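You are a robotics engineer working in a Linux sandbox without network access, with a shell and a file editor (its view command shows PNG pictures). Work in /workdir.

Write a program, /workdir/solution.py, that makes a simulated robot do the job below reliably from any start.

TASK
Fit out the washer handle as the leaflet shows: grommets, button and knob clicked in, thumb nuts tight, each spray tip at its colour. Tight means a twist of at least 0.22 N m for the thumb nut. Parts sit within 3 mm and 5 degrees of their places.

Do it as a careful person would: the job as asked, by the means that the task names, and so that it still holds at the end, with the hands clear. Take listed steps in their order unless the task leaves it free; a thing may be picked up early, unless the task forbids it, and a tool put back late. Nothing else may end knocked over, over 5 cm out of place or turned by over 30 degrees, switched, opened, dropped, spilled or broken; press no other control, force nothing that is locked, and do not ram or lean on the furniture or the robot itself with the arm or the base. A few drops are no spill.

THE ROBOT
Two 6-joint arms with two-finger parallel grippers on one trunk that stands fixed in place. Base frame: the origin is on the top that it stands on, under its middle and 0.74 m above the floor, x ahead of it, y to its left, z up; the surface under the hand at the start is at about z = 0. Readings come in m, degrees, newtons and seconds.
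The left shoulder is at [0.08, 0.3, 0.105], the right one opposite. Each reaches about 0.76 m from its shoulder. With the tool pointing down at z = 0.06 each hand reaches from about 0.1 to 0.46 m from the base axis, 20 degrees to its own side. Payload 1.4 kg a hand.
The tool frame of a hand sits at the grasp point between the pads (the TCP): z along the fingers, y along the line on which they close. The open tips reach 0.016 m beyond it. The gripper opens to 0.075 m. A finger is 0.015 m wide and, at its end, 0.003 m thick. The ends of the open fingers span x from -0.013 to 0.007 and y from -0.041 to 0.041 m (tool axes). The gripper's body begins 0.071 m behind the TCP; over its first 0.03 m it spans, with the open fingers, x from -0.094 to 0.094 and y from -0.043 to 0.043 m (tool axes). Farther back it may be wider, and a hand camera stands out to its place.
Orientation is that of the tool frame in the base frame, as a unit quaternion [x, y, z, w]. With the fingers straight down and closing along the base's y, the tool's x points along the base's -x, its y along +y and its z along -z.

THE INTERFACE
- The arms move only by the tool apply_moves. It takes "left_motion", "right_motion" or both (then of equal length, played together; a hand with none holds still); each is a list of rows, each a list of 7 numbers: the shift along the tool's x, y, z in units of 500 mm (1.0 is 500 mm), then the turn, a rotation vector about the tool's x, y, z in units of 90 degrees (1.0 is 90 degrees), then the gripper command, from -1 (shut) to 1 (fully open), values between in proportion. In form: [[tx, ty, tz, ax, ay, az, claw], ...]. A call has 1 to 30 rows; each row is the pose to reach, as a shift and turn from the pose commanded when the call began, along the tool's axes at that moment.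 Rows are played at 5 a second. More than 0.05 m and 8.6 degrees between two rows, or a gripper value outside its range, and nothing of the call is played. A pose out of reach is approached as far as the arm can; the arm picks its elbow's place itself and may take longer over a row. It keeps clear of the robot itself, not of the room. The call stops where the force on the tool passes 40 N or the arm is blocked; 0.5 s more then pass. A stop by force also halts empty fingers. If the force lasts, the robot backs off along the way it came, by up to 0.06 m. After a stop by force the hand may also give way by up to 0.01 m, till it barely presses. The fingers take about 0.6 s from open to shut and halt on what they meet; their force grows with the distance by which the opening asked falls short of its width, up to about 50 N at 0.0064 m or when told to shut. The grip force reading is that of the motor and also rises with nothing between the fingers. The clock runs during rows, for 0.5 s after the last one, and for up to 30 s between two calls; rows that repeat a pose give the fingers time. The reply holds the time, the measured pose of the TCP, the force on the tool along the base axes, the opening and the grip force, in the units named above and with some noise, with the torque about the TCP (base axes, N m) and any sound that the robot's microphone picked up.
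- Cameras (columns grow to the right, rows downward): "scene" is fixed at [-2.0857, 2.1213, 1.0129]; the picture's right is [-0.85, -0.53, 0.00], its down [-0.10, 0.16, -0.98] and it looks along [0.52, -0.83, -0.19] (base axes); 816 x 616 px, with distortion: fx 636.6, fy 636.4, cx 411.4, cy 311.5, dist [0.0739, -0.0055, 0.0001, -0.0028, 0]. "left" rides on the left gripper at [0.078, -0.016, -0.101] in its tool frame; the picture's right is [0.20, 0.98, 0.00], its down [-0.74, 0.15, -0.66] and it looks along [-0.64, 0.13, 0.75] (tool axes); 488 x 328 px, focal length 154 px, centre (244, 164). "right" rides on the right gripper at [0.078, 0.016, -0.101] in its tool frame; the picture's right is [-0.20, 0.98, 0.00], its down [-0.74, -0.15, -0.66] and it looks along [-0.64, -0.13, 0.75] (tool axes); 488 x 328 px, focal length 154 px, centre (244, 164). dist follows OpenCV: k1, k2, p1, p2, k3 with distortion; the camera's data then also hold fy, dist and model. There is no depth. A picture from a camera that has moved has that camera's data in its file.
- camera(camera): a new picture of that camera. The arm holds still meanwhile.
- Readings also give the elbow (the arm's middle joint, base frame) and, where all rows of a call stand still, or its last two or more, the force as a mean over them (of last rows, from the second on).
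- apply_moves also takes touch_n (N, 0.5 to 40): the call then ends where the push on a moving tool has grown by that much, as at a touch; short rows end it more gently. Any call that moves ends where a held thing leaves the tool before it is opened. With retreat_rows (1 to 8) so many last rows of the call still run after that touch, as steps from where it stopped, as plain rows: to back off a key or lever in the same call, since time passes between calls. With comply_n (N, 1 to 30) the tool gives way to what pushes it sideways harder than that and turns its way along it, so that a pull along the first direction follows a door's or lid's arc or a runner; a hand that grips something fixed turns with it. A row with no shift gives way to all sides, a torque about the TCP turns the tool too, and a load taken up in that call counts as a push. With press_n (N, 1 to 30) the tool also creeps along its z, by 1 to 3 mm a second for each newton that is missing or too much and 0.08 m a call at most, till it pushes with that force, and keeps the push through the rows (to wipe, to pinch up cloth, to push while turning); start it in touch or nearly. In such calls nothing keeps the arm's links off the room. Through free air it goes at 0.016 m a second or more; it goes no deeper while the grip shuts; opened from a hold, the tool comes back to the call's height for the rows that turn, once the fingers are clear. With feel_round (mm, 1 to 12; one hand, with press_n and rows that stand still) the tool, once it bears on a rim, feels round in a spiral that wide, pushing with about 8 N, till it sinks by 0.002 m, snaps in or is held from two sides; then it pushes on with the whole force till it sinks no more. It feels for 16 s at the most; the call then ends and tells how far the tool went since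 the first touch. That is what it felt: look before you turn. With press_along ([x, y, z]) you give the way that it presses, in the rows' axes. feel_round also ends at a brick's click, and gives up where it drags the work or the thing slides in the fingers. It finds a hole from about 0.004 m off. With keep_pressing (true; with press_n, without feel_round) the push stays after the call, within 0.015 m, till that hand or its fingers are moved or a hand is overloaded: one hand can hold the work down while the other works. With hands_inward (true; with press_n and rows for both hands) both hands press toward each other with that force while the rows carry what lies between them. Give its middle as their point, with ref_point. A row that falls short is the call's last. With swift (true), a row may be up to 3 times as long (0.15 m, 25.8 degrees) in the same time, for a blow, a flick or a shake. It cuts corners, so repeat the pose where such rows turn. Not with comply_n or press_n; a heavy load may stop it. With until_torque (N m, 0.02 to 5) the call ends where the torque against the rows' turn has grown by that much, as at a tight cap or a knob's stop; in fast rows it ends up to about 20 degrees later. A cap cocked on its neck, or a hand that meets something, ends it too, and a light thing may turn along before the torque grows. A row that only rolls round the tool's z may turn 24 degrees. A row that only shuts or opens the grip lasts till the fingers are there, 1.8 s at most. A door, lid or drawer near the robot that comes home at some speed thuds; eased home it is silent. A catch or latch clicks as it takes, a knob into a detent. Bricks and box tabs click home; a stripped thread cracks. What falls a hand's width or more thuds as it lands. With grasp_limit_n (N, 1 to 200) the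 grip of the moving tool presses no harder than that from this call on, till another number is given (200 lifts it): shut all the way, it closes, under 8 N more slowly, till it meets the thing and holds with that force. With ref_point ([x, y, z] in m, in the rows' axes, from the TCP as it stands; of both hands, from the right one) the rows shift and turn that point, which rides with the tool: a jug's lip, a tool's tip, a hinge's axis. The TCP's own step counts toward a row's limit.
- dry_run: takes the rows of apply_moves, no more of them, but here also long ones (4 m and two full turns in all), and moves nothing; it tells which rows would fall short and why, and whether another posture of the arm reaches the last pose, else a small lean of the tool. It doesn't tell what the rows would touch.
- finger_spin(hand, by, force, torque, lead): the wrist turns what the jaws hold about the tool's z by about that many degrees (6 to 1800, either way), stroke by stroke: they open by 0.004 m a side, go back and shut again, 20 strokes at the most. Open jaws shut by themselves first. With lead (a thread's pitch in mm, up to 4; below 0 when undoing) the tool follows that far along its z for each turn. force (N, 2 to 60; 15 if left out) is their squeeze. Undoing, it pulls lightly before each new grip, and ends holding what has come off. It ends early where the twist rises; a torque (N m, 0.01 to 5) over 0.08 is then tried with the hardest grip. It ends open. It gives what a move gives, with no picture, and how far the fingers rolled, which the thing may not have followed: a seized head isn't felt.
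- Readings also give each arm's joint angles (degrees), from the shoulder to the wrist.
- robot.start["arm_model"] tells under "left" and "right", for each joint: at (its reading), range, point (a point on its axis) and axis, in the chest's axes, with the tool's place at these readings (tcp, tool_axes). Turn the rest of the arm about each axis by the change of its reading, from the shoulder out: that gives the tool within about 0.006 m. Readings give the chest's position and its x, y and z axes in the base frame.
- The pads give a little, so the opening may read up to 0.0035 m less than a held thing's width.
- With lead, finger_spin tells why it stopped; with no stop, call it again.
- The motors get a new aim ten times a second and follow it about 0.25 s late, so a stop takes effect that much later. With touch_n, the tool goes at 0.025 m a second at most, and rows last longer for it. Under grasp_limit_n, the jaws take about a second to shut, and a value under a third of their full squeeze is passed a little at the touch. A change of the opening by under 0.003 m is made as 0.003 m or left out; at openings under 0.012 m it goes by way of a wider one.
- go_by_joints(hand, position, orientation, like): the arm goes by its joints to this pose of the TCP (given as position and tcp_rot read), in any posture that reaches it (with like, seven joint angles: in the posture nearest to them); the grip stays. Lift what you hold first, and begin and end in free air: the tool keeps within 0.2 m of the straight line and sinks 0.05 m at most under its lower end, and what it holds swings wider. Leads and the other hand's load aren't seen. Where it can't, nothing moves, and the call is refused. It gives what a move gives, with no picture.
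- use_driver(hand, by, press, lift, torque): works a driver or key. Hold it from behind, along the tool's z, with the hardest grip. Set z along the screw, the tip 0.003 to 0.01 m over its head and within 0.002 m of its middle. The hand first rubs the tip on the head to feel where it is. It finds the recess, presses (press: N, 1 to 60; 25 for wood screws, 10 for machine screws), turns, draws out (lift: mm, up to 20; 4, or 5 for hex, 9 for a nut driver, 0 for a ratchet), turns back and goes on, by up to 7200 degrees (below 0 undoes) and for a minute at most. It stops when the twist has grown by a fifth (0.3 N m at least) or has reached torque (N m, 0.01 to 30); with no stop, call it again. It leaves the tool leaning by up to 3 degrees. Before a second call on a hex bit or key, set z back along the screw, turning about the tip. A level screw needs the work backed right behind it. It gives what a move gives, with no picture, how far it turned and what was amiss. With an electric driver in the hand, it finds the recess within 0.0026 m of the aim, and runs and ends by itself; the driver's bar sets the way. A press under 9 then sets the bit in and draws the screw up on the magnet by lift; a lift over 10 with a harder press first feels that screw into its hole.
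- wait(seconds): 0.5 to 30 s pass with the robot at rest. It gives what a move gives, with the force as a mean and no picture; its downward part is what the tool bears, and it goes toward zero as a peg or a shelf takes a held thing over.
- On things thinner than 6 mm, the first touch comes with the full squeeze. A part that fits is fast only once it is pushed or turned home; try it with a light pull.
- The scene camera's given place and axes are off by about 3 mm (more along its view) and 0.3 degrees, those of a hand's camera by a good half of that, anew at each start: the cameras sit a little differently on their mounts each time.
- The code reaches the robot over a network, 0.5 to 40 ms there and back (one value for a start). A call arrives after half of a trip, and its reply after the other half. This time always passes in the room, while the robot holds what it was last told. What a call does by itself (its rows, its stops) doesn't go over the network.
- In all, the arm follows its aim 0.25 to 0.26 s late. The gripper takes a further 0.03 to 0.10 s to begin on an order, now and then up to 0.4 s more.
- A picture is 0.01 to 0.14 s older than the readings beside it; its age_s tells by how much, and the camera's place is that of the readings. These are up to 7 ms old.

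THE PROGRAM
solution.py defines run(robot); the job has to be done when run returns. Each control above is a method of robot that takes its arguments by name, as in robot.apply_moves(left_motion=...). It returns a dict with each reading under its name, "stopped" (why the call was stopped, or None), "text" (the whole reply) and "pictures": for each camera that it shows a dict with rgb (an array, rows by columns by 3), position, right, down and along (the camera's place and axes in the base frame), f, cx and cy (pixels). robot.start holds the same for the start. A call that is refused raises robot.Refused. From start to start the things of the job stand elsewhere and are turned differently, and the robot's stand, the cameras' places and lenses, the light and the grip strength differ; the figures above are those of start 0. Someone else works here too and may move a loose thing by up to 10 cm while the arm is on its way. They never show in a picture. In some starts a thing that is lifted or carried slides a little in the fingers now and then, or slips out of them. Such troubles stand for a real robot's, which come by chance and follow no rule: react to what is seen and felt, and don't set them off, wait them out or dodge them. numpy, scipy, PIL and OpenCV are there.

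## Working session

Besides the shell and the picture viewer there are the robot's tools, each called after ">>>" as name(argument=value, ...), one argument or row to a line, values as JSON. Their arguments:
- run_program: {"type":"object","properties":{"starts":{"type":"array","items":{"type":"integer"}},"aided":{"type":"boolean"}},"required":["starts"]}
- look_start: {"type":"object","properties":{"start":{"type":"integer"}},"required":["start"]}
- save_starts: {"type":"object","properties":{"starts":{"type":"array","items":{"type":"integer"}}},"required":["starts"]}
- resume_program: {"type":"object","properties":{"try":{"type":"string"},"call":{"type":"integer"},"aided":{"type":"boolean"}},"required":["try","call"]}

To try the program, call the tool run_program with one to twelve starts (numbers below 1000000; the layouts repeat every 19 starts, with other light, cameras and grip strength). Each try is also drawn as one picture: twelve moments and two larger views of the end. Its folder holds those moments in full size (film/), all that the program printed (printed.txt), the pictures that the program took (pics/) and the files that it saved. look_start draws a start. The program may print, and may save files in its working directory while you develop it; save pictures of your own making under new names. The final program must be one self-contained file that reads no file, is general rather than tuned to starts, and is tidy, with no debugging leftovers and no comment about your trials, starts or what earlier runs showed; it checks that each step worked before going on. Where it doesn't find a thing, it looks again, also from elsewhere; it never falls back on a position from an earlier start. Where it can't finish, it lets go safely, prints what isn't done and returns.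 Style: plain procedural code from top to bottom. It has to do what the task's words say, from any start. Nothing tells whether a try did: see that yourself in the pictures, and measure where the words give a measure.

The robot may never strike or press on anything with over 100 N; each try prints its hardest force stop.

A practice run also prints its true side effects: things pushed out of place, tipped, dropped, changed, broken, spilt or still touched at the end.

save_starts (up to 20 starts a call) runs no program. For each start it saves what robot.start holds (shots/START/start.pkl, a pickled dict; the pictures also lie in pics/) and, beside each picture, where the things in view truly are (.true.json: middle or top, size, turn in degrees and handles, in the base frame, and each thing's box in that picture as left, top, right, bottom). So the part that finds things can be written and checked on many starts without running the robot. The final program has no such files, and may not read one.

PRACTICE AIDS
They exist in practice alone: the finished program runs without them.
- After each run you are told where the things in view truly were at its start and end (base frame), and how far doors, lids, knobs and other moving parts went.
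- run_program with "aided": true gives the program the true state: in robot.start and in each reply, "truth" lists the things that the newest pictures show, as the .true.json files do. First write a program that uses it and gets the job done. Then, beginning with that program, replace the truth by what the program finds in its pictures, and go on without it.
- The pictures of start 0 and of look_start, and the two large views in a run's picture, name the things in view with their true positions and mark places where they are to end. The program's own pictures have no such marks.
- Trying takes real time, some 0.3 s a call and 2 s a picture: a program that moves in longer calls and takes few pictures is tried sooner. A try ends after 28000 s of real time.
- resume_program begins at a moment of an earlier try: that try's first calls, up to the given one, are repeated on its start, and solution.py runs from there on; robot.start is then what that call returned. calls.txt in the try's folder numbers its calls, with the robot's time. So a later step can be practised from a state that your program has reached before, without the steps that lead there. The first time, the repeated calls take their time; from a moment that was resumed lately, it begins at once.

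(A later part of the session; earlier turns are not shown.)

```bash
cd /workdir; cat src/p1_core.py
```

```text
"""Fit out the washer handle as its leaflet shows.

All places are in the work frame: its origin lies on the bench under the middle of the handle's panel,
x points from the robot to the handle's grip, z up. Each arm calibrates itself against the panel and
the board in every picture that its hand camera takes.
"""
import functools
import itertools
import re
from types import SimpleNamespace

import cv2
import numpy as np
from scipy import ndimage
from scipy.spatial import ConvexHull
from scipy.spatial.transform import Rotation

cv2.setNumThreads(1)
DEG = np.pi / 180
UP = np.array([0.0, 0.0, 1.0])


class Record(SimpleNamespace):
    """Named values. A record equals only itself."""
    __eq__, __hash__ = object.__eq__, object.__hash__


job = Record()

# ---------------------------------------------------------------- geometry


def rot_x(a):
    c, s = np.cos(a), np.sin(a)
    return np.array([[1, 0, 0], [0, c, -s], [0, s, c]])


def rot_y(a):
    c, s = np.cos(a), np.sin(a)
    return np.array([[c, 0, s], [0, 1, 0], [-s, 0, c]])


def rot_z(a):
    c, s = np.cos(a), np.sin(a)
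    return np.array([[c, -s, 0], [s, c, 0], [0, 0, 1]])


def turn(vector):
    return cv2.Rodrigues(np.asarray(vector, float))[0]


def turn_of(matrix):
    return Rotation.from_matrix(matrix).as_rotvec()


def norm(v):
    return np.sqrt(np.sum(np.square(v), axis=-1))


def unit(v):
    return v / (norm(v)[..., None] + 1e-12)


def cross(a, b):
    a, b = np.asarray(a), np.asarray(b)
    return a[..., [1, 2, 0]] * b[..., [2, 0, 1]] - a[..., [2, 0, 1]] * b[..., [1, 2, 0]]


def wrap(a):
    return (a + np.pi) % (2 * np.pi) - np.pi


def frame(position, rotation=None):
    T = np.eye(4)
    T[:3, 3] = position
    if rotation is not None:
        T[:3, :3] = rotation
    return T


def inverse(T):
    return frame(-T[:3, :3].T @ T[:3, 3], T[:3, :3].T)


def apply(T, points):
    return np.asarray(points, float) @ T[:3, :3].T + T[:3, 3]


def shifted(T, shift):
    return frame(T[:3, 3] + shift, T[:3, :3])


def nudged(T, step):
    """T shifted by step[:3] and turned about its own origin by step[3:], both in the outer frame."""
    return frame(T[:3, 3] + step[:3], turn(step[3:]) @ T[:3, :3])


def step_between(A, B):
    return np.r_[B[:3, 3] - A[:3, 3], turn_of(B[:3, :3] @ A[:3, :3].T)]


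def aligning(a, b):
    """The shortest turn that takes direction a to direction b."""
    axis = cross(a, b)
    if norm(axis) < 1e-9:
        axis = cross(a, [0.6, 0.64, 0.48]) * 1e-9
    return turn(unit(axis * 1e6) * np.arctan2(norm(cross(a, b)), np.dot(a, b)))


FINGERS_DOWN = np.diag([-1.0, 1.0, -1.0])


def tool_axes(heading, pitch=0.0, roll=0.0):
    """Fingers down, the camera facing the heading; with a pitch the fingertips point ahead."""
    return rot_z(heading) @ rot_y(-pitch) @ rot_x(roll) @ FINGERS_DOWN


# ---------------------------------------------------------------- the arms' kinematics

UPPER_ARM, FOREARM, WRIST_LINK = 0.264, np.array([0.245, 0.0, 0.06]), 0.074
HAND_LINK = np.array([-0.044, 0.0, -0.1663])
JOINT_LOW = np.array([-145, -86, -66, -176, -86, -116]) * DEG
JOINT_HIGH = np.array([145, 116, 83.5, -3.5, 86, 116]) * DEG
STIFFNESS = np.array([80.0, 80.0, 80.0, 10.0, 10.0, 10.0])
FRICTION = np.array([0.28, 0.45, 0.8, 0.7, 0.66, 0.63]) * DEG
LOAD_FRICTION = np.array([0, 0.078, 0, 0, 0, 0]) * DEG
BACKLASH = np.array([0.12, 0.04, 0.0, 0.03, 0.08, 0.08]) * DEG
LINK_WEIGHT = np.array([0.0, 1.4, 1.0, 0.45, 0.4, 0.6]) * 9.81

# An arm's calibration: base shift and turn, joint zeros, camera shift and turn, and sag per N m.
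BASE, ZEROS, MOUNT, SAG = slice(0, 6), slice(6, 12), slice(12, 18), slice(18, 24)
MODEL_MEAN = np.r_[np.zeros(18), np.array([0, 0.045, 0.12, 0.6, 1.2, 0]) * DEG]
MODEL_SPREAD = np.r_[0.3, 0.3, 0.008, np.array([0.25, 0.3, 10, 0.3, 0.7, 1.0, 2.5, 1.5, 2.5]) * DEG,
                     [0.0016] * 3, [0.15 * DEG] * 3, np.array([0.001, 0.03, 0.1, 0.5, 1.0, 0.001]) * DEG]


def chain(side, q):
    """The joints' points and axes and the tool's pose in the robot's base frame."""
    R0 = rot_z(q[0])
    R1, R2, R3 = R0 @ rot_y(q[1]), R0 @ rot_y(q[1] + q[2]), R0 @ rot_y(q[1] + q[2] + q[3])
    R5 = R3 @ rot_x(q[4]) @ rot_z(q[5])
    foot = np.array([0.06, 0.3 * side, 0.105])
    shoulder = foot + 0.02 * R0[:, 0]
    elbow = shoulder + UPPER_ARM * R1[:, 2]
    wrist = elbow + R2 @ FOREARM
    hand = wrist - WRIST_LINK * R3[:, 2]
    points = np.array([foot, shoulder, elbow, wrist, hand, hand])
    axes = np.array([UP, R0[:, 1], R0[:, 1], R0[:, 1], R3[:, 0], R5[:, 2]])
    return points, axes, frame(hand + R5 @ HAND_LINK, R5 @ FINGERS_DOWN)


def solve_joints(side, T):
    """The joint angles for tool poses (..., 4, 4) in the base frame; NaN where out of reach."""
    R = T[..., :3, :3] @ FINGERS_DOWN
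    w = T[..., :3, 3] - R @ HAND_LINK - [0.06, 0.3 * side, 0.105]
    q0 = np.arctan2(w[..., 1], w[..., 0])
    c, s = np.cos(q0)[..., None], np.sin(q0)[..., None]
    ahead, across = c * R[..., 0, :] + s * R[..., 1, :], c * R[..., 1, :] - s * R[..., 0, :]
    pitch = np.arctan2(ahead[..., 2], R[..., 2, 2])
    x = norm(w[..., :2]) - 0.02 + WRIST_LINK * np.sin(pitch)
    z = w[..., 2] + WRIST_LINK * np.cos(pitch)
    a, b, d = UPPER_ARM, norm(FOREARM), np.hypot(x, z)
    with np.errstate(invalid="ignore"):
        q1 = np.arctan2(x, z) - np.arccos((a * a + d * d - b * b) / (2 * a * d))
        q2 = np.pi - np.arccos((a * a + b * b - d * d) / (2 * a * b)) - np.arctan2(FOREARM[0], FOREARM[2])
    q4 = np.arcsin(np.clip(-across[..., 2], -1, 1))
    return np.stack([q0, q1, q2, pitch - q1 - q2, q4, np.arctan2(across[..., 0], across[..., 1])], -1)


def weight_torque(side, q):
    points, axes, tool = chain(side, q)
    middles = np.vstack([(points[:5] + points[1:]) / 2, apply(tool, [-0.04, 0, -0.1])])
    weight = np.cumsum(LINK_WEIGHT[::-1])[::-1]
    moment = np.cumsum((middles * LINK_WEIGHT[:, None])[::-1], 0)[::-1] - points * weight[:, None]
    return np.sum(cross(moment, -UP) * axes, 1)


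def base_frame(model):
    return frame(model[:3], turn(model[3:6]))


def true_chain(arm, q, lag, model=None, torque=None):
    """As chain, but for the calibrated arm and in the work frame."""
    model = arm.model if model is None else model
    torque = weight_torque(arm.side, q) if torque is None else torque
    points, axes, tool = chain(arm.side, q + model[ZEROS] + model[SAG] * torque - lag)
    base = base_frame(model)
    return apply(base, points), axes @ base[:3, :3].T, base @ tool


def tool_pose(arm):
    """Where the tool is now: by the calibrated joints, corrected by the last picture."""
    return arm.fix @ true_chain(arm, arm.q, arm.lag)[2]


def rough_joints(arm, T):
    torque = np.array([0, 6.0, 5.0, 0.2, 0, 0])
    return solve_joints(arm.side, inverse(base_frame(arm.model)) @ T) - arm.model[ZEROS] - arm.model[SAG] * torque


def joints_for(arm, T):
    q = solve_joints(arm.side, inverse(arm.fix @ base_frame(arm.model)) @ T) - arm.model[ZEROS]
    return q - arm.model[SAG] * weight_torque(arm.side, q)


def joint_room(q):
    """The least distance of any joint from its limit; negative where the pose is out of reach."""
    return np.nan_to_num(np.minimum(q - JOINT_LOW, JOINT_HIGH - q).min(-1), nan=-1.0)


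def jacobian(arm, q, point):
    points, axes, _ = true_chain(arm, q, 0.0)
    return np.vstack([cross(axes, point - points).T, axes.T])


def camera_mount(arm, model=None):
    return nudged(arm.mount, (arm.model if model is None else model)[MOUNT])


def camera_model(arm, q, lag, torque, model):
    """The hand camera's pose and how it changes with each number of the calibration."""
    points, axes, tool = true_chain(arm, q, lag, model, torque)
    camera = tool @ camera_mount(arm, model)
    eye = camera[:3, 3]
    J = np.zeros((6, 24))
    J[:, BASE] = np.eye(6)
    J[:3, 3:6] = cross(np.eye(3), eye - model[:3]).T
    J[:, ZEROS] = np.vstack([cross(axes, eye - points).T, axes.T])
    J[:3, 12:15] = J[3:, 15:18] = tool[:3, :3]
    J[:, SAG] = J[:, ZEROS] * torque
    return camera, J


def calibrate(arm, rounds=1):
    """Fit the arm's calibration to all camera poses that its pictures have given."""
    for _ in range(rounds):
        H = np.diag(arm.spread ** -2.0)
        g = H @ (arm.mean - arm.model)
        for seen, weight in arm.finger_sightings:
            H[MOUNT, MOUNT] += weight
            g[MOUNT] += weight @ (seen - arm.model[MOUNT])
        for q, lag, torque, seen, weight in arm.sightings:
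            camera, J = camera_model(arm, q, lag, torque, arm.model)
            miss = step_between(camera, seen)
            if rounds == 1:
                weight = weight / max(1.0, miss @ weight @ miss / 15)
            H += J.T @ weight @ J
            g += J.T @ weight @ miss
        arm.doubt = np.linalg.inv(H)
        arm.model = arm.model + arm.doubt @ g


# ---------------------------------------------------------------- moving

OPEN_WIDTH = 0.075


def take_readings(reply):
    for arm in job.arms:
        j, s = np.array(reply[arm.name + "_joint angles"]), arm.side
        q = np.array([-s * j[0], j[1], j[3] - 90, j[4] - 90, s * (j[5] - 90), s * j[6]]) * DEG
        points, axes, tool = chain(s, q)
        J = cross(axes, tool[:3, 3] - points).T
        q += np.linalg.solve(J.T @ J + 0.02 * np.eye(6), J.T @ (reply[arm.name + "_position"] - tool[:3, 3]))
        if arm.q is not None:
            arm.lag = np.clip(arm.lag + q - arm.q, -BACKLASH, BACKLASH)
        arm.q = q
        arm.width = reply[arm.name + "_gripper_width"]
        arm.force = np.array(reply[arm.name + "_ft_force"])
    job.reply = reply
    job.heard += re.findall(r"\w+", " ".join(re.findall(r"heard: (.*)", reply["text"])))
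    return reply


def anchor(arm):
    """Command the pose that the arm stands in, so that the commanded pose is known again."""
    arm.aim = np.clip(arm.q, JOINT_LOW, JOINT_HIGH)
    T = chain(arm.side, arm.aim)[2]
    take_readings(job.robot.go_by_joints(hand=arm.name, position=T[:3, 3].tolist(),
                                         orientation=Rotation.from_matrix(T[:3, :3]).as_quat().tolist(),
                                         like=list(job.reply[arm.name + "_joint angles"])))
    arm.anchored = True


def small_steps(side, a, b):
    """Joint aims from a to b, each within a row's limits of the one before."""
    for count in itertools.count(1):
        aims = [a + (b - a) * k / count for k in range(count + 1)]
        poses = [chain(side, aim)[2] for aim in aims]
        steps = np.array([step_between(A, B) for A, B in zip(poses, poses[1:])])
        if norm(steps[:, :3]).max() < 0.048 and norm(steps[:, 3:]).max() < 8.2 * DEG:
            return aims[1:]


def play(arm, aims, width=None, **options):
    """Send joint aims as rows. Gives whether all of them were played."""
    if width is not None:
        arm.claw = float(np.clip(2 * width / OPEN_WIDTH - 1, -1, 1))
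    if np.isnan(aims).any():
        return False
    if not arm.anchored:
        anchor(arm)
    aims = [arm.aim, *np.clip(aims, JOINT_LOW - DEG, JOINT_HIGH + DEG)]
    fine = [aim for a, b in zip(aims, aims[1:]) for aim in small_steps(arm.side, a, b)]
    for first in range(0, len(fine), 20):
        start = inverse(chain(arm.side, arm.aim)[2])
        poses = [start @ chain(arm.side, aim)[2] for aim in fine[first:first + 20]]
        rows = [np.r_[T[:3, 3] / 0.5, turn_of(T[:3, :3]) / (np.pi / 2), arm.claw].tolist() for T in poses]
        reply = take_readings(job.robot.apply_moves(**{arm.name + "_motion": rows}, **options))
        note(*["STOP " + line[:150] for line in reply["text"].split("\n") if "out of reach" in line or line.startswith("stopped")])
        if arm.held and ("left the tool" in str(reply["stopped"]) or arm.width < 0.004):
            arm.held.last, arm.held = tool_pose(arm)[:3, 3], None
        if reply["stopped"] or "out of reach" in reply["text"]:
            arm.aim, arm.anchored = arm.q.copy(), False
            return False
        arm.aim = fine[first:first + 20][-1]
    return True


def friction_of(arm, q):
    """By how much each joint's aim has to lead it before it moves."""
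    return FRICTION + LOAD_FRICTION * np.abs(weight_torque(arm.side, q))


def with_friction(arm, path):
    """Aims that lead each joint by its friction, so that the joints themselves follow the path."""
    aims, last, friction = [], arm.q, friction_of(arm, path[-1])
    lead, lag = np.zeros(6), arm.lag
    for q in path:
        moving = np.abs(q - last) > 0.1 * DEG
        lead = np.where(moving, np.sign(q - last) * friction, lead)
        lag = np.where(moving, np.sign(q - last) * BACKLASH, lag)
        last = np.where(moving, q, last)
        aims.append(q + lead + lag)
    return aims


def line(A, B, stride=0.035, sweep=6.5 * DEG):
    step = step_between(A, B)
    count = int(max(norm(step[:3]) / stride, norm(step[3:]) / sweep)) + 1
    return [nudged(A, step * (k + 1) / count) for k in range(count)]


def follow(arm, poses, width=None, rest=1, **options):
    path = [q for q in (joints_for(arm, T) for T in poses) if not np.isnan(q).any()]
    if not path:
        return False
    aims = with_friction(arm, path)
    done = play(arm, aims + aims[-1:] * rest, width, **options)
    return done and len(path) == len(poses)


def move_straight(arm, goal, stride=0.02, **options):
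    return follow(arm, line(tool_pose(arm), goal, stride), **options)


def set_grip(arm, width, rows=2, **options):
    return play(arm, [arm.aim] * rows, width, **options)


def adjust(arm, change):
    """Turn some joints by small angles, taking up their friction and backlash first. The others stay stuck."""
    way, lead, friction = np.sign(change), arm.aim - arm.q, friction_of(arm, arm.q)
    lead = way * np.clip(lead * way, 0.9 * friction, 1.6 * friction)
    aim = arm.q + np.where(change != 0, change + lead + way * BACKLASH - arm.lag, 0)
    return play(arm, [aim, aim])


def touchdown(arm, point, height):
    """The joints and the tool's pose once the shoulder alone has brought a point of the tool to a height."""
    q = arm.q.copy()
    for _ in range(4):
        pose = arm.fix @ true_chain(arm, q, arm.lag)[2]
        q[1] += (height - apply(pose, point)[2]) / jacobian(arm, q, apply(pose, point))[2, 1]
    return q, pose


def over(arm, goal, gap):
    """The joints from which the shoulder alone lowers the tool by the gap, into the goal pose."""
    q = joints_for(arm, goal)
    return q + np.eye(6)[1] * gap / jacobian(arm, np.nan_to_num(q), goal[:3, 3])[2, 1]


def settle(arm, goal, point=(0, 0, 0), gap=0.0, across=0.0012, height=0.0012, lean=2.5 * DEG, yaw=0.0, tries=6):
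    """Bring a point of the tool to its place in the goal pose, or the gap above it on the shoulder's arc.

    The big joints stick and slip by millimetres, so the wrist does the last of it. Gives how far it is off.
    """
    target = apply(goal, point)
    for attempt in range(tries + 1):
        rise = apply(tool_pose(arm), point)[2] - target[2] - gap
        q, pose = touchdown(arm, point, target[2]) if gap else (arm.q, tool_pose(arm))
        miss, twist = (target - apply(pose, point))[:2], step_between(pose, goal)[3:]
        turned = 0 < yaw < abs(twist[2])
        change = np.zeros(6)
        if attempt == tries:
            break
        if norm(miss) > 0.006 or norm(twist) > lean and attempt < 3:
            change = np.nan_to_num(over(arm, goal, gap) + arm.lag - arm.q)
            change[np.abs(change) < 0.15 * DEG] = 0
        elif abs(rise) > height and attempt < tries - 2:
            change[1] = -rise / jacobian(arm, arm.q, target)[2, 1]
        elif norm(miss) > across or turned:
            J = jacobian(arm, q, target)[[0, 1, 5], 3:] * [[1], [1], [0.1 if yaw else 0]] * [1, 1, turned]
            change[3:] = np.linalg.solve(J.T @ J + 1e-4 * np.eye(3), J.T @ np.r_[miss, 0.1 * twist[2]])
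            change[np.abs(change) < 0.04 * DEG] = 0
        if not change.any() or not adjust(arm, np.clip(change, -5 * DEG, 5 * DEG)):
            break
    return norm(miss)


def pushing(arm, goal, force, point):
    """The aim at which the tool, held up in the goal pose, pushes down at a point with a force."""
    q = joints_for(arm, goal)
    give = (jacobian(arm, np.nan_to_num(q), point)[:3].T @ (-force * UP)) * (1.1 / STIFFNESS + arm.model[SAG])
    friction = friction_of(arm, arm.q)
    return q + give + np.clip(give, -friction, friction)
```

```bash
cd /workdir; cat src/p2_scene.py
```

```text
# ---------------------------------------------------------------- shapes and their edges


def box(x0, x1, y0, y1, z0, z1, paint=None, pose=None):
    return Record(kind="box", low=np.array([x0, y0, z0]), high=np.array([x1, y1, z1]), paint=paint, pose=pose)


def drum(radius, z0, z1, paint=None, x=0.0, y=0.0, bore=0.0, pose=None):
    return Record(kind="drum", low=np.array([x - radius, y - radius, z0]), high=np.array([x + radius, y + radius, z1]),
                  at=np.array([x, y]), radius=radius, bore=bore, paint=paint, pose=pose)


def placed(solids, T):
    return [Record(**{**vars(solid), "pose": T if solid.pose is None else T @ solid.pose}) for solid in solids]


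def distance_to(solid, points):
    """How far points lie outside a solid; negative inside it."""
    if solid.pose is not None:
        points = (points - solid.pose[:3, 3]) @ solid.pose[:3, :3]
    out = np.maximum(solid.low - points, points - solid.high)
    if solid.kind == "drum":
        out = np.stack([norm(points[..., :2] - solid.at) - solid.radius, out[..., 2]], -1)
    return norm(np.maximum(out, 0)) + np.minimum(out.max(-1), 0)


def segment(a, b, gap):
    """Points along an edge, each with the edge's direction."""
    a, b = np.array(a, float), np.array(b, float)
    count = max(1, int(norm(b - a) / gap))
    along = (np.arange(count)[:, None] + 0.5) / count
    return np.hstack([a + along * (b - a), np.tile(unit(b - a), (count, 1))])


def circle(x, y, z, radius, gap):
    t = np.linspace(0, 2 * np.pi, max(8, int(6.3 * radius / gap)), endpoint=False)
    return np.c_[x + radius * np.cos(t), y + radius * np.sin(t), z + 0 * t, -np.sin(t), np.cos(t), 0 * t]


def rectangle(x0, x1, y0, y1, z, gap, inset=0.0):
    corners = np.array([[x0, y0, z], [x1, y0, z], [x1, y1, z], [x0, y1, z], [x0, y0, z]])
    return np.vstack([segment(a + unit(b - a) * inset, b - unit(b - a) * inset, gap)
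                      for a, b in zip(corners, corners[1:])])


def with_contrast(edges, contrast=(0, 0, 0)):
    """Add how the colour changes from outside to inside an outline; zeros where that is not known."""
    return np.hstack([edges, np.tile(unit(np.array(contrast, float)), (len(edges), 1))])


def ray_spans(solid, starts, ways, shrink=0.0):
    """Where rays enter and leave a solid, in multiples of their ways; a miss enters after it leaves."""
    if solid.pose is not None:
        starts, ways = (starts - solid.pose[:3, 3]) @ solid.pose[:3, :3], ways @ solid.pose[:3, :3]
    ways = ways + 1e-12
    axes = slice(0, 3) if solid.kind == "box" else slice(2, 3)
    a = (solid.low[axes] + shrink - starts[..., axes]) / ways[..., axes]
    b = (solid.high[axes] - shrink - starts[..., axes]) / ways[..., axes]
    enter, leave = np.minimum(a, b).max(-1), np.maximum(a, b).min(-1)
    if solid.kind == "box":
        return enter, leave
    x, y, dx, dy = starts[..., 0] - solid.at[0], starts[..., 1] - solid.at[1], ways[..., 0], ways[..., 1]
    dd, along, off = dx * dx + dy * dy, x * dx + y * dy, x * x + y * y
    square = along * along - dd * (off - (solid.radius - shrink) ** 2)
    root = np.sqrt(np.maximum(square, 0))
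    enter = np.maximum((-along - root) / dd, enter)
    leave = np.where(square > 0, np.minimum((root - along) / dd, leave), enter - 1)
    if solid.bore:
        root = np.sqrt(np.maximum(along * along - dd * (off - (solid.bore + shrink) ** 2), 0))
        inner, outer = (-along - root) / dd, (root - along) / dd
        enter, leave = (np.where((enter > inner) & (enter < outer), outer, enter),
                        np.where((leave > inner) & (leave < outer), inner, leave))
    return enter, leave


def hidden(points, eye, solids, shrink=0.0002):
    covered = np.zeros(len(points), bool)
    for solid in solids:
        enter, leave = ray_spans(solid, points, eye - points, shrink)
        covered |= (leave > np.maximum(enter, 0)) & (enter < 1)
    return covered


# ---------------------------------------------------------------- the handle on its board

BOARD_Z, RACK_Z, PANEL_Z = 0.012, 0.032, 0.0462
TIP_COLOURS = ["red", "yellow", "green", "white", "blue"]
TIP_HOLES = [np.array([0.06, 0.1 - 0.05 * k]) for k in range(5)]
BUTTON_HOLE, SPINDLE, CLEANER_HOLE = np.array([-0.04, 0.065]), np.array([-0.04, 0.0]), np.array([-0.04, -0.065])
STUD_X, PIN_X, STUD_Y = -0.06, -0.03, 0.145
RACK_HOLES = [np.array([-0.105 + 0.05 * k, -0.34]) for k in range(5)]
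LABEL_X = 0.0334

BOARD = box(-0.14, 0.18, -0.43, 0.43, 0, BOARD_Z)
RACK = box(-0.125, 0.165, -0.355, -0.325, BOARD_Z, RACK_Z)
PANEL = box(-0.09, 0.09, -0.19, 0.19, PANEL_Z - 0.004, PANEL_Z)
TUBES = [box(-0.12, 0.15, s * 0.19 - 0.016, s * 0.19 + 0.016, BOARD_Z, 0.04) for s in (-1, 1)]
TUBES.append(box(0.133, 0.167, -0.19, 0.19, BOARD_Z, 0.04))
FIXTURE = [BOARD, RACK, PANEL] + TUBES
BENCH = box(-1, 1, -2, 2, -0.2, 0)
POSTS = [drum(0.003, PANEL_Z, PANEL_Z + height, x=x, y=y) for height, x, y in
         [(0.021, STUD_X, STUD_Y), (0.021, STUD_X, -STUD_Y), (0.009, PIN_X, STUD_Y), (0.009, PIN_X, -STUD_Y),
          (0.012, *SPINDLE)]]
# The leaflet and the washing behind the board.
BACKDROP = [box(0, 0.2, -0.22, 0.22, -0.1, 0.33, pose=frame([0.198, 0, 0], rot_y(36 * DEG))),
            box(0.205, 0.42, -0.51, -0.25, 0, 0.07), box(0.24, 0.42, -0.51, -0.25, 0, 0.145)]

LABEL_COLOURS = np.array([(180, 35, 35), (220, 185, 30), (50, 140, 60), (200, 200, 200), (50, 80, 180)])
FIXTURE_EDGES = np.vstack(
    [with_contrast(rectangle(-0.09, 0.09, -0.19, 0.19, PANEL_Z, 0.008, 0.004), (-1, -1, -1)),
     with_contrast(circle(*BUTTON_HOLE, PANEL_Z, 0.0102, 0.003)),
     with_contrast(circle(*CLEANER_HOLE, PANEL_Z, 0.0033, 0.002), (-1, -1, -1)),
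     with_contrast(rectangle(-0.137, 0.177, -0.427, 0.427, BOARD_Z, 0.012, 0.004), (0.5, 0.6, 1)),
     with_contrast(rectangle(-0.125, 0.165, -0.355, -0.325, RACK_Z, 0.008, 0.002))]
    + [with_contrast(circle(*hole, PANEL_Z, 0.0095, 0.004)) for hole in TIP_HOLES]
    + [with_contrast(circle(*hole, RACK_Z, 0.006, 0.004)) for hole in RACK_HOLES]
    + [with_contrast(rectangle(LABEL_X - 0.0079, LABEL_X + 0.0079, y - 0.0204, y + 0.0204, PANEL_Z + 0.0005,
                               0.003, 0.003), colour - 62) for (_, y), colour in zip(TIP_HOLES, LABEL_COLOURS)])

# ---------------------------------------------------------------- pictures

POSE_NOISE = np.diag(np.r_[[0.0006] * 3, [0.15 * DEG] * 3] ** 2)


def project(view, points):
    local = (points - view.pose[:3, 3]) @ view.pose[:3, :3]
    return local[..., :2] / np.maximum(local[..., 2:], 1e-3) * view.f + view.centre, local[..., 2]


def sample(image, pixels, how=cv2.INTER_LINEAR):
    pixels = pixels.astype(np.float32)
    return cv2.remap(image, pixels[..., 0], pixels[..., 1], how)


def in_sight(view, pixels, depth):
    """Whether pixels lie in the picture and are not covered by the hand."""
    height, width = view.free.shape
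    u, v = np.clip(pixels[..., 0], 0, width - 1), np.clip(pixels[..., 1], 0, height - 1)
    return (depth > 0.02) & view.free[np.rint(v).astype(int), np.rint(u).astype(int)]


def find_edges(view, edges, reach):
    """Search the picture across each model edge. Gives the edges found, their pixels, normals and weights."""
    pixels, depth = project(view, edges[:, :3])
    keep = np.flatnonzero(in_sight(view, pixels, depth))
    if not len(keep):
        return keep, np.zeros((0, 2)), np.zeros((0, 2)), np.zeros(0)
    pixels = pixels[keep]
    along = unit(project(view, edges[keep, :3] + 1e-4 * edges[keep, 3:6])[0] - pixels)
    normals = along[:, ::-1] * [1, -1]
    offsets = np.arange(-reach - 1, reach + 1.01, 0.5)
    grid = pixels[:, None] + offsets[:, None] * normals[:, None]
    profile = sum(sample(view.image, grid + k * along[:, None], cv2.INTER_CUBIC) for k in (-0.5, 0.5)) / 2
    change, contrast, offsets = profile[:, 2:] - profile[:, :-2], edges[keep, None, 6:9], offsets[2:-2]
    slope = np.where(contrast.any(-1), np.maximum(np.sum(change * contrast, -1), 0), norm(change))
    left, mid, right = slope[:, :-2], slope[:, 1:-1], slope[:, 2:]
    score = np.where((mid >= left) & (mid >= right), np.sqrt(mid) * np.exp(-(offsets / reach) ** 2 * 0.6), 0)
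    best = (np.arange(len(keep)), score.argmax(1))
    offset = offsets[best[1]] + 0.25 * (left - right)[best] / np.minimum((left - 2 * mid + right)[best], -1e-6)
    weights = np.where((score[best] > 0) & (mid[best] > 7), np.minimum(mid[best] / 22, 1), 0)
    return keep, pixels + normals * offset[:, None], normals, weights


def edge_misses(view, points, pixels, normals):
    """How far the found edges lie from the points, and how a shift of each point changes that."""
    at, depth = project(view, points)
    gradient = np.c_[normals * view.f, -np.sum(normals * (at - view.centre), 1)] / depth[:, None]
    return np.sum((pixels - at) * normals, 1), gradient @ view.pose[:3, :3].T


def fit_camera(view, start, doubt, reaches, edges=None):
    """Fit the camera's pose to the fixture's edges. Gives the fit's weight, its hits and their share."""
    expected, prior = view.pose, np.linalg.inv(doubt)
    view.pose, eye = start, start[:3, 3]
    if edges is None:
        edges = FIXTURE_EDGES[norm(FIXTURE_EDGES[:, :3] - eye) < 0.5]
        edges = edges[~hidden(edges[:, :3], eye, FIXTURE + view.covers)]
    for reach in reaches:
        keep, pixels, normals, weights = find_edges(view, edges, reach)
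        points = edges[keep, :3]
        if reach > 6:
            on_label = np.abs(points[:, 2] - PANEL_Z - 0.0005) < 1e-4
            weights = weights * edges[keep, 6:].any(1) * np.where(on_label, 0.3, 1)
        for _ in range(3):
            miss, gradient = edge_misses(view, points, pixels, normals)
            J = -np.hstack([gradient, cross(points - view.pose[:3, 3], gradient)])
            w = weights / (1 + (miss / (0.22 * reach)) ** 2) ** (2 if reach < 6 else 1) / (0.4 * min(reach, 6)) ** 2
            H = J.T @ (J * w[:, None])
            step = np.linalg.solve(H + prior, J.T @ (w * miss) + prior @ step_between(view.pose, expected))
            view.pose = nudged(view.pose, step)
    hits = np.sum((np.abs(miss) < 0.6) & (weights > 0))
    return H, hits, hits / max(len(keep), 1)


def snapshot(arm):
    """A picture of the arm's camera, placed where the calibration expects it."""
    picture = job.robot.camera(camera=arm.name)["pictures"][arm.name]
    read = frame(picture["position"], np.c_[picture["right"], picture["down"], picture["along"]])
    q = solve_joints(arm.side, read @ inverse(arm.mount))
    if not np.isnan(q).any():
        arm.lag, arm.q = np.clip(arm.lag + q - arm.q, -BACKLASH, BACKLASH), q
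    view = Record(arm=arm, image=picture["rgb"].astype(np.float32), f=picture["f"], q=arm.q, lag=arm.lag,
                  centre=np.array([picture["cx"], picture["cy"]]) - 0.5, width=arm.width,
                  torque=weight_torque(arm.side, arm.q), covers=[], free=free_of_hand(arm, arm.width), maps=None)
    expect_camera(view)
    for part in job.parts:
        if part.pose is not None:
            view.covers += placed(part.kind.solids, tool_pose(arm) @ arm.grip if part is arm.held else part.pose)
    return view


def expect_camera(view):
    view.pose, J = camera_model(view.arm, view.q, view.lag, view.torque, view.arm.model)
    view.doubt = J @ view.arm.doubt @ J.T + POSE_NOISE


def sighting(view, weight):
    return view.q, view.lag, view.torque, view.pose, weight @ np.linalg.inv(np.eye(6) + POSE_NOISE @ weight)


def learn_from(view, weight):
    arm = view.arm
    arm.sightings.append(sighting(view, weight))
    if len(arm.sightings) > 60:
        del arm.sightings[14 + len(job.views) % 30]
    calibrate(arm, 3 if len(arm.sightings) < 6 else 1)


def look(arm, learn=True):
    """Take a picture, find the camera's pose in it and correct the arm's calibration by that."""
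    view = snapshot(arm)
    expected = view.pose
    blur = np.sqrt(np.trace(view.doubt[:3, :3]) / 0.16 ** 2 + np.trace(view.doubt[3:, 3:])) * view.f
    reaches = [r for r in (14, 9, 6, 4) if r < 2.2 * blur] + [3, 2, 1.5]
    weight, hits, share = fit_camera(view, expected, view.doubt * 2, reaches)
    view.fitted, view.share = hits > 25 and share > 0.45, share
    if not view.fitted:
        view.pose = expected
    elif learn:
        learn_from(view, weight)
    arm.fix = view.pose @ inverse(camera_model(arm, view.q, view.lag, view.torque, arm.model)[0])
    job.views.append(view)
    return view


def recalibrate(arm):
    """Fit all of the arm's pictures again, now that its calibration tells well where to search."""
    sightings = []
    for view in [view for view in job.views if view.arm is arm]:
        expect_camera(view)
        expected = view.pose
        weight, hits, view.share = fit_camera(view, expected, view.doubt * 4, (4, 3, 2, 1.5))
        view.fitted = hits > 25 and view.share > 0.45
        if view.fitted:
            sightings.append(sighting(view, weight))
        else:
            view.pose = expected
    arm.sightings, arm.fix = sightings or arm.sightings, np.eye(4)
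    calibrate(arm)
    calibrate(arm)


def sight_fingers(view):
    """Learn from the open fingers' outline how the camera sits on the hand."""
    arm = view.arm
    own = Record(image=view.image, f=view.f, centre=view.centre, free=np.ones_like(view.free), pose=camera_mount(arm))
    edges = finger_edges(arm.side, view.width)
    weight, _, share = fit_camera(own, own.pose, np.diag(MODEL_SPREAD[MOUNT] ** 2), (4, 3, 2, 1.5), edges)
    if share > 0.75:
        arm.finger_sightings.append((step_between(arm.mount, own.pose), weight / 12))


def top_view(view, xs, ys, z):
    grid = np.stack(np.broadcast_arrays(xs[:, None], ys[None, :], z), -1)
    pixels, depth = project(view, grid)
    return np.where(in_sight(view, pixels, depth)[..., None], sample(view.image, pixels), np.float32(70))


def find_panel(arm):
    """Find the panel by its row of coloured labels, with no calibration to go by."""
    view = snapshot(arm)
    cell, expected, guesses = 0.003, view.pose, []
    pattern = np.full((14, 92, 3), 62, np.float32)
    for k, colour in enumerate(LABEL_COLOURS[::-1]):
        left = round(39 + (k - 2) * 0.05 / cell)
        pattern[4:10, left:left + 14] = colour
    xs, ys = np.arange(-0.15, 0.25, cell), np.arange(-0.4, 0.4, cell)
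    spread = np.array([0, 0, 0.008, 3 * DEG, 3 * DEG, 5 * DEG])
    for attempt in range(240):
        near = guesses[attempt % 4][1] if attempt >= 120 else expected
        view.pose = nudged(near, job.random.normal(size=6) * spread * (0.3 if attempt >= 120 else 1))
        match = cv2.matchTemplate(top_view(view, xs, ys, PANEL_Z), pattern, cv2.TM_CCOEFF_NORMED)
        _, score, _, (column, row) = cv2.minMaxLoc(np.nan_to_num(match))
        guesses.append((score, shifted(view.pose, [LABEL_X - xs[row] - 6.5 * cell, -ys[column] - 45.5 * cell, 0])))
        guesses.sort(key=lambda guess: -guess[0])
    fits, labels = [], frame([LABEL_X, 0, PANEL_Z])
    for k, tilt in enumerate(np.arange(-9, 9.1, 1.5) * DEG):
        view.pose, start = expected, labels @ frame([0, 0, 0], rot_y(tilt)) @ inverse(labels) @ guesses[k % 3][1]
        fits.append((*fit_camera(view, start, view.doubt, (20, 15, 10, 7, 5, 4, 3, 2, 1.5)[k % 2:]), view.pose))
    weight, hits, share, view.pose = max(fits, key=lambda fit: fit[1])
    if guesses[0][0] < 0.5 or hits < 150 or share < 0.6:
        return False
    view.fitted, view.share = True, share
    job.views.append(view)
    learn_from(view, weight)
    calibrate(arm, 3)
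    return True


def make_arm(name, side):
    right, along = unit(np.array([0.2028 * side, 0.9792, 0])), unit(np.array([-0.643, 0.1332 * side, 0.7541]))
    right = unit(right - along * (right @ along))
    mean = MODEL_MEAN.copy()
    mean[:2] = [-0.3, -0.1]
    return Record(name=name, side=side, q=None, aim=None, lag=np.zeros(6), claw=1.0, anchored=False, parked=False,
                  fix=np.eye(4), mean=mean, model=mean.copy(), spread=MODEL_SPREAD.copy(),
                  doubt=np.diag(MODEL_SPREAD ** 2), sightings=[], finger_sightings=[], held=None, grip=None,
                  failures=[], white=None,
                  mount=frame([0.078, -0.0161 * side, -0.1013], np.c_[right, cross(along, right), along]))
```

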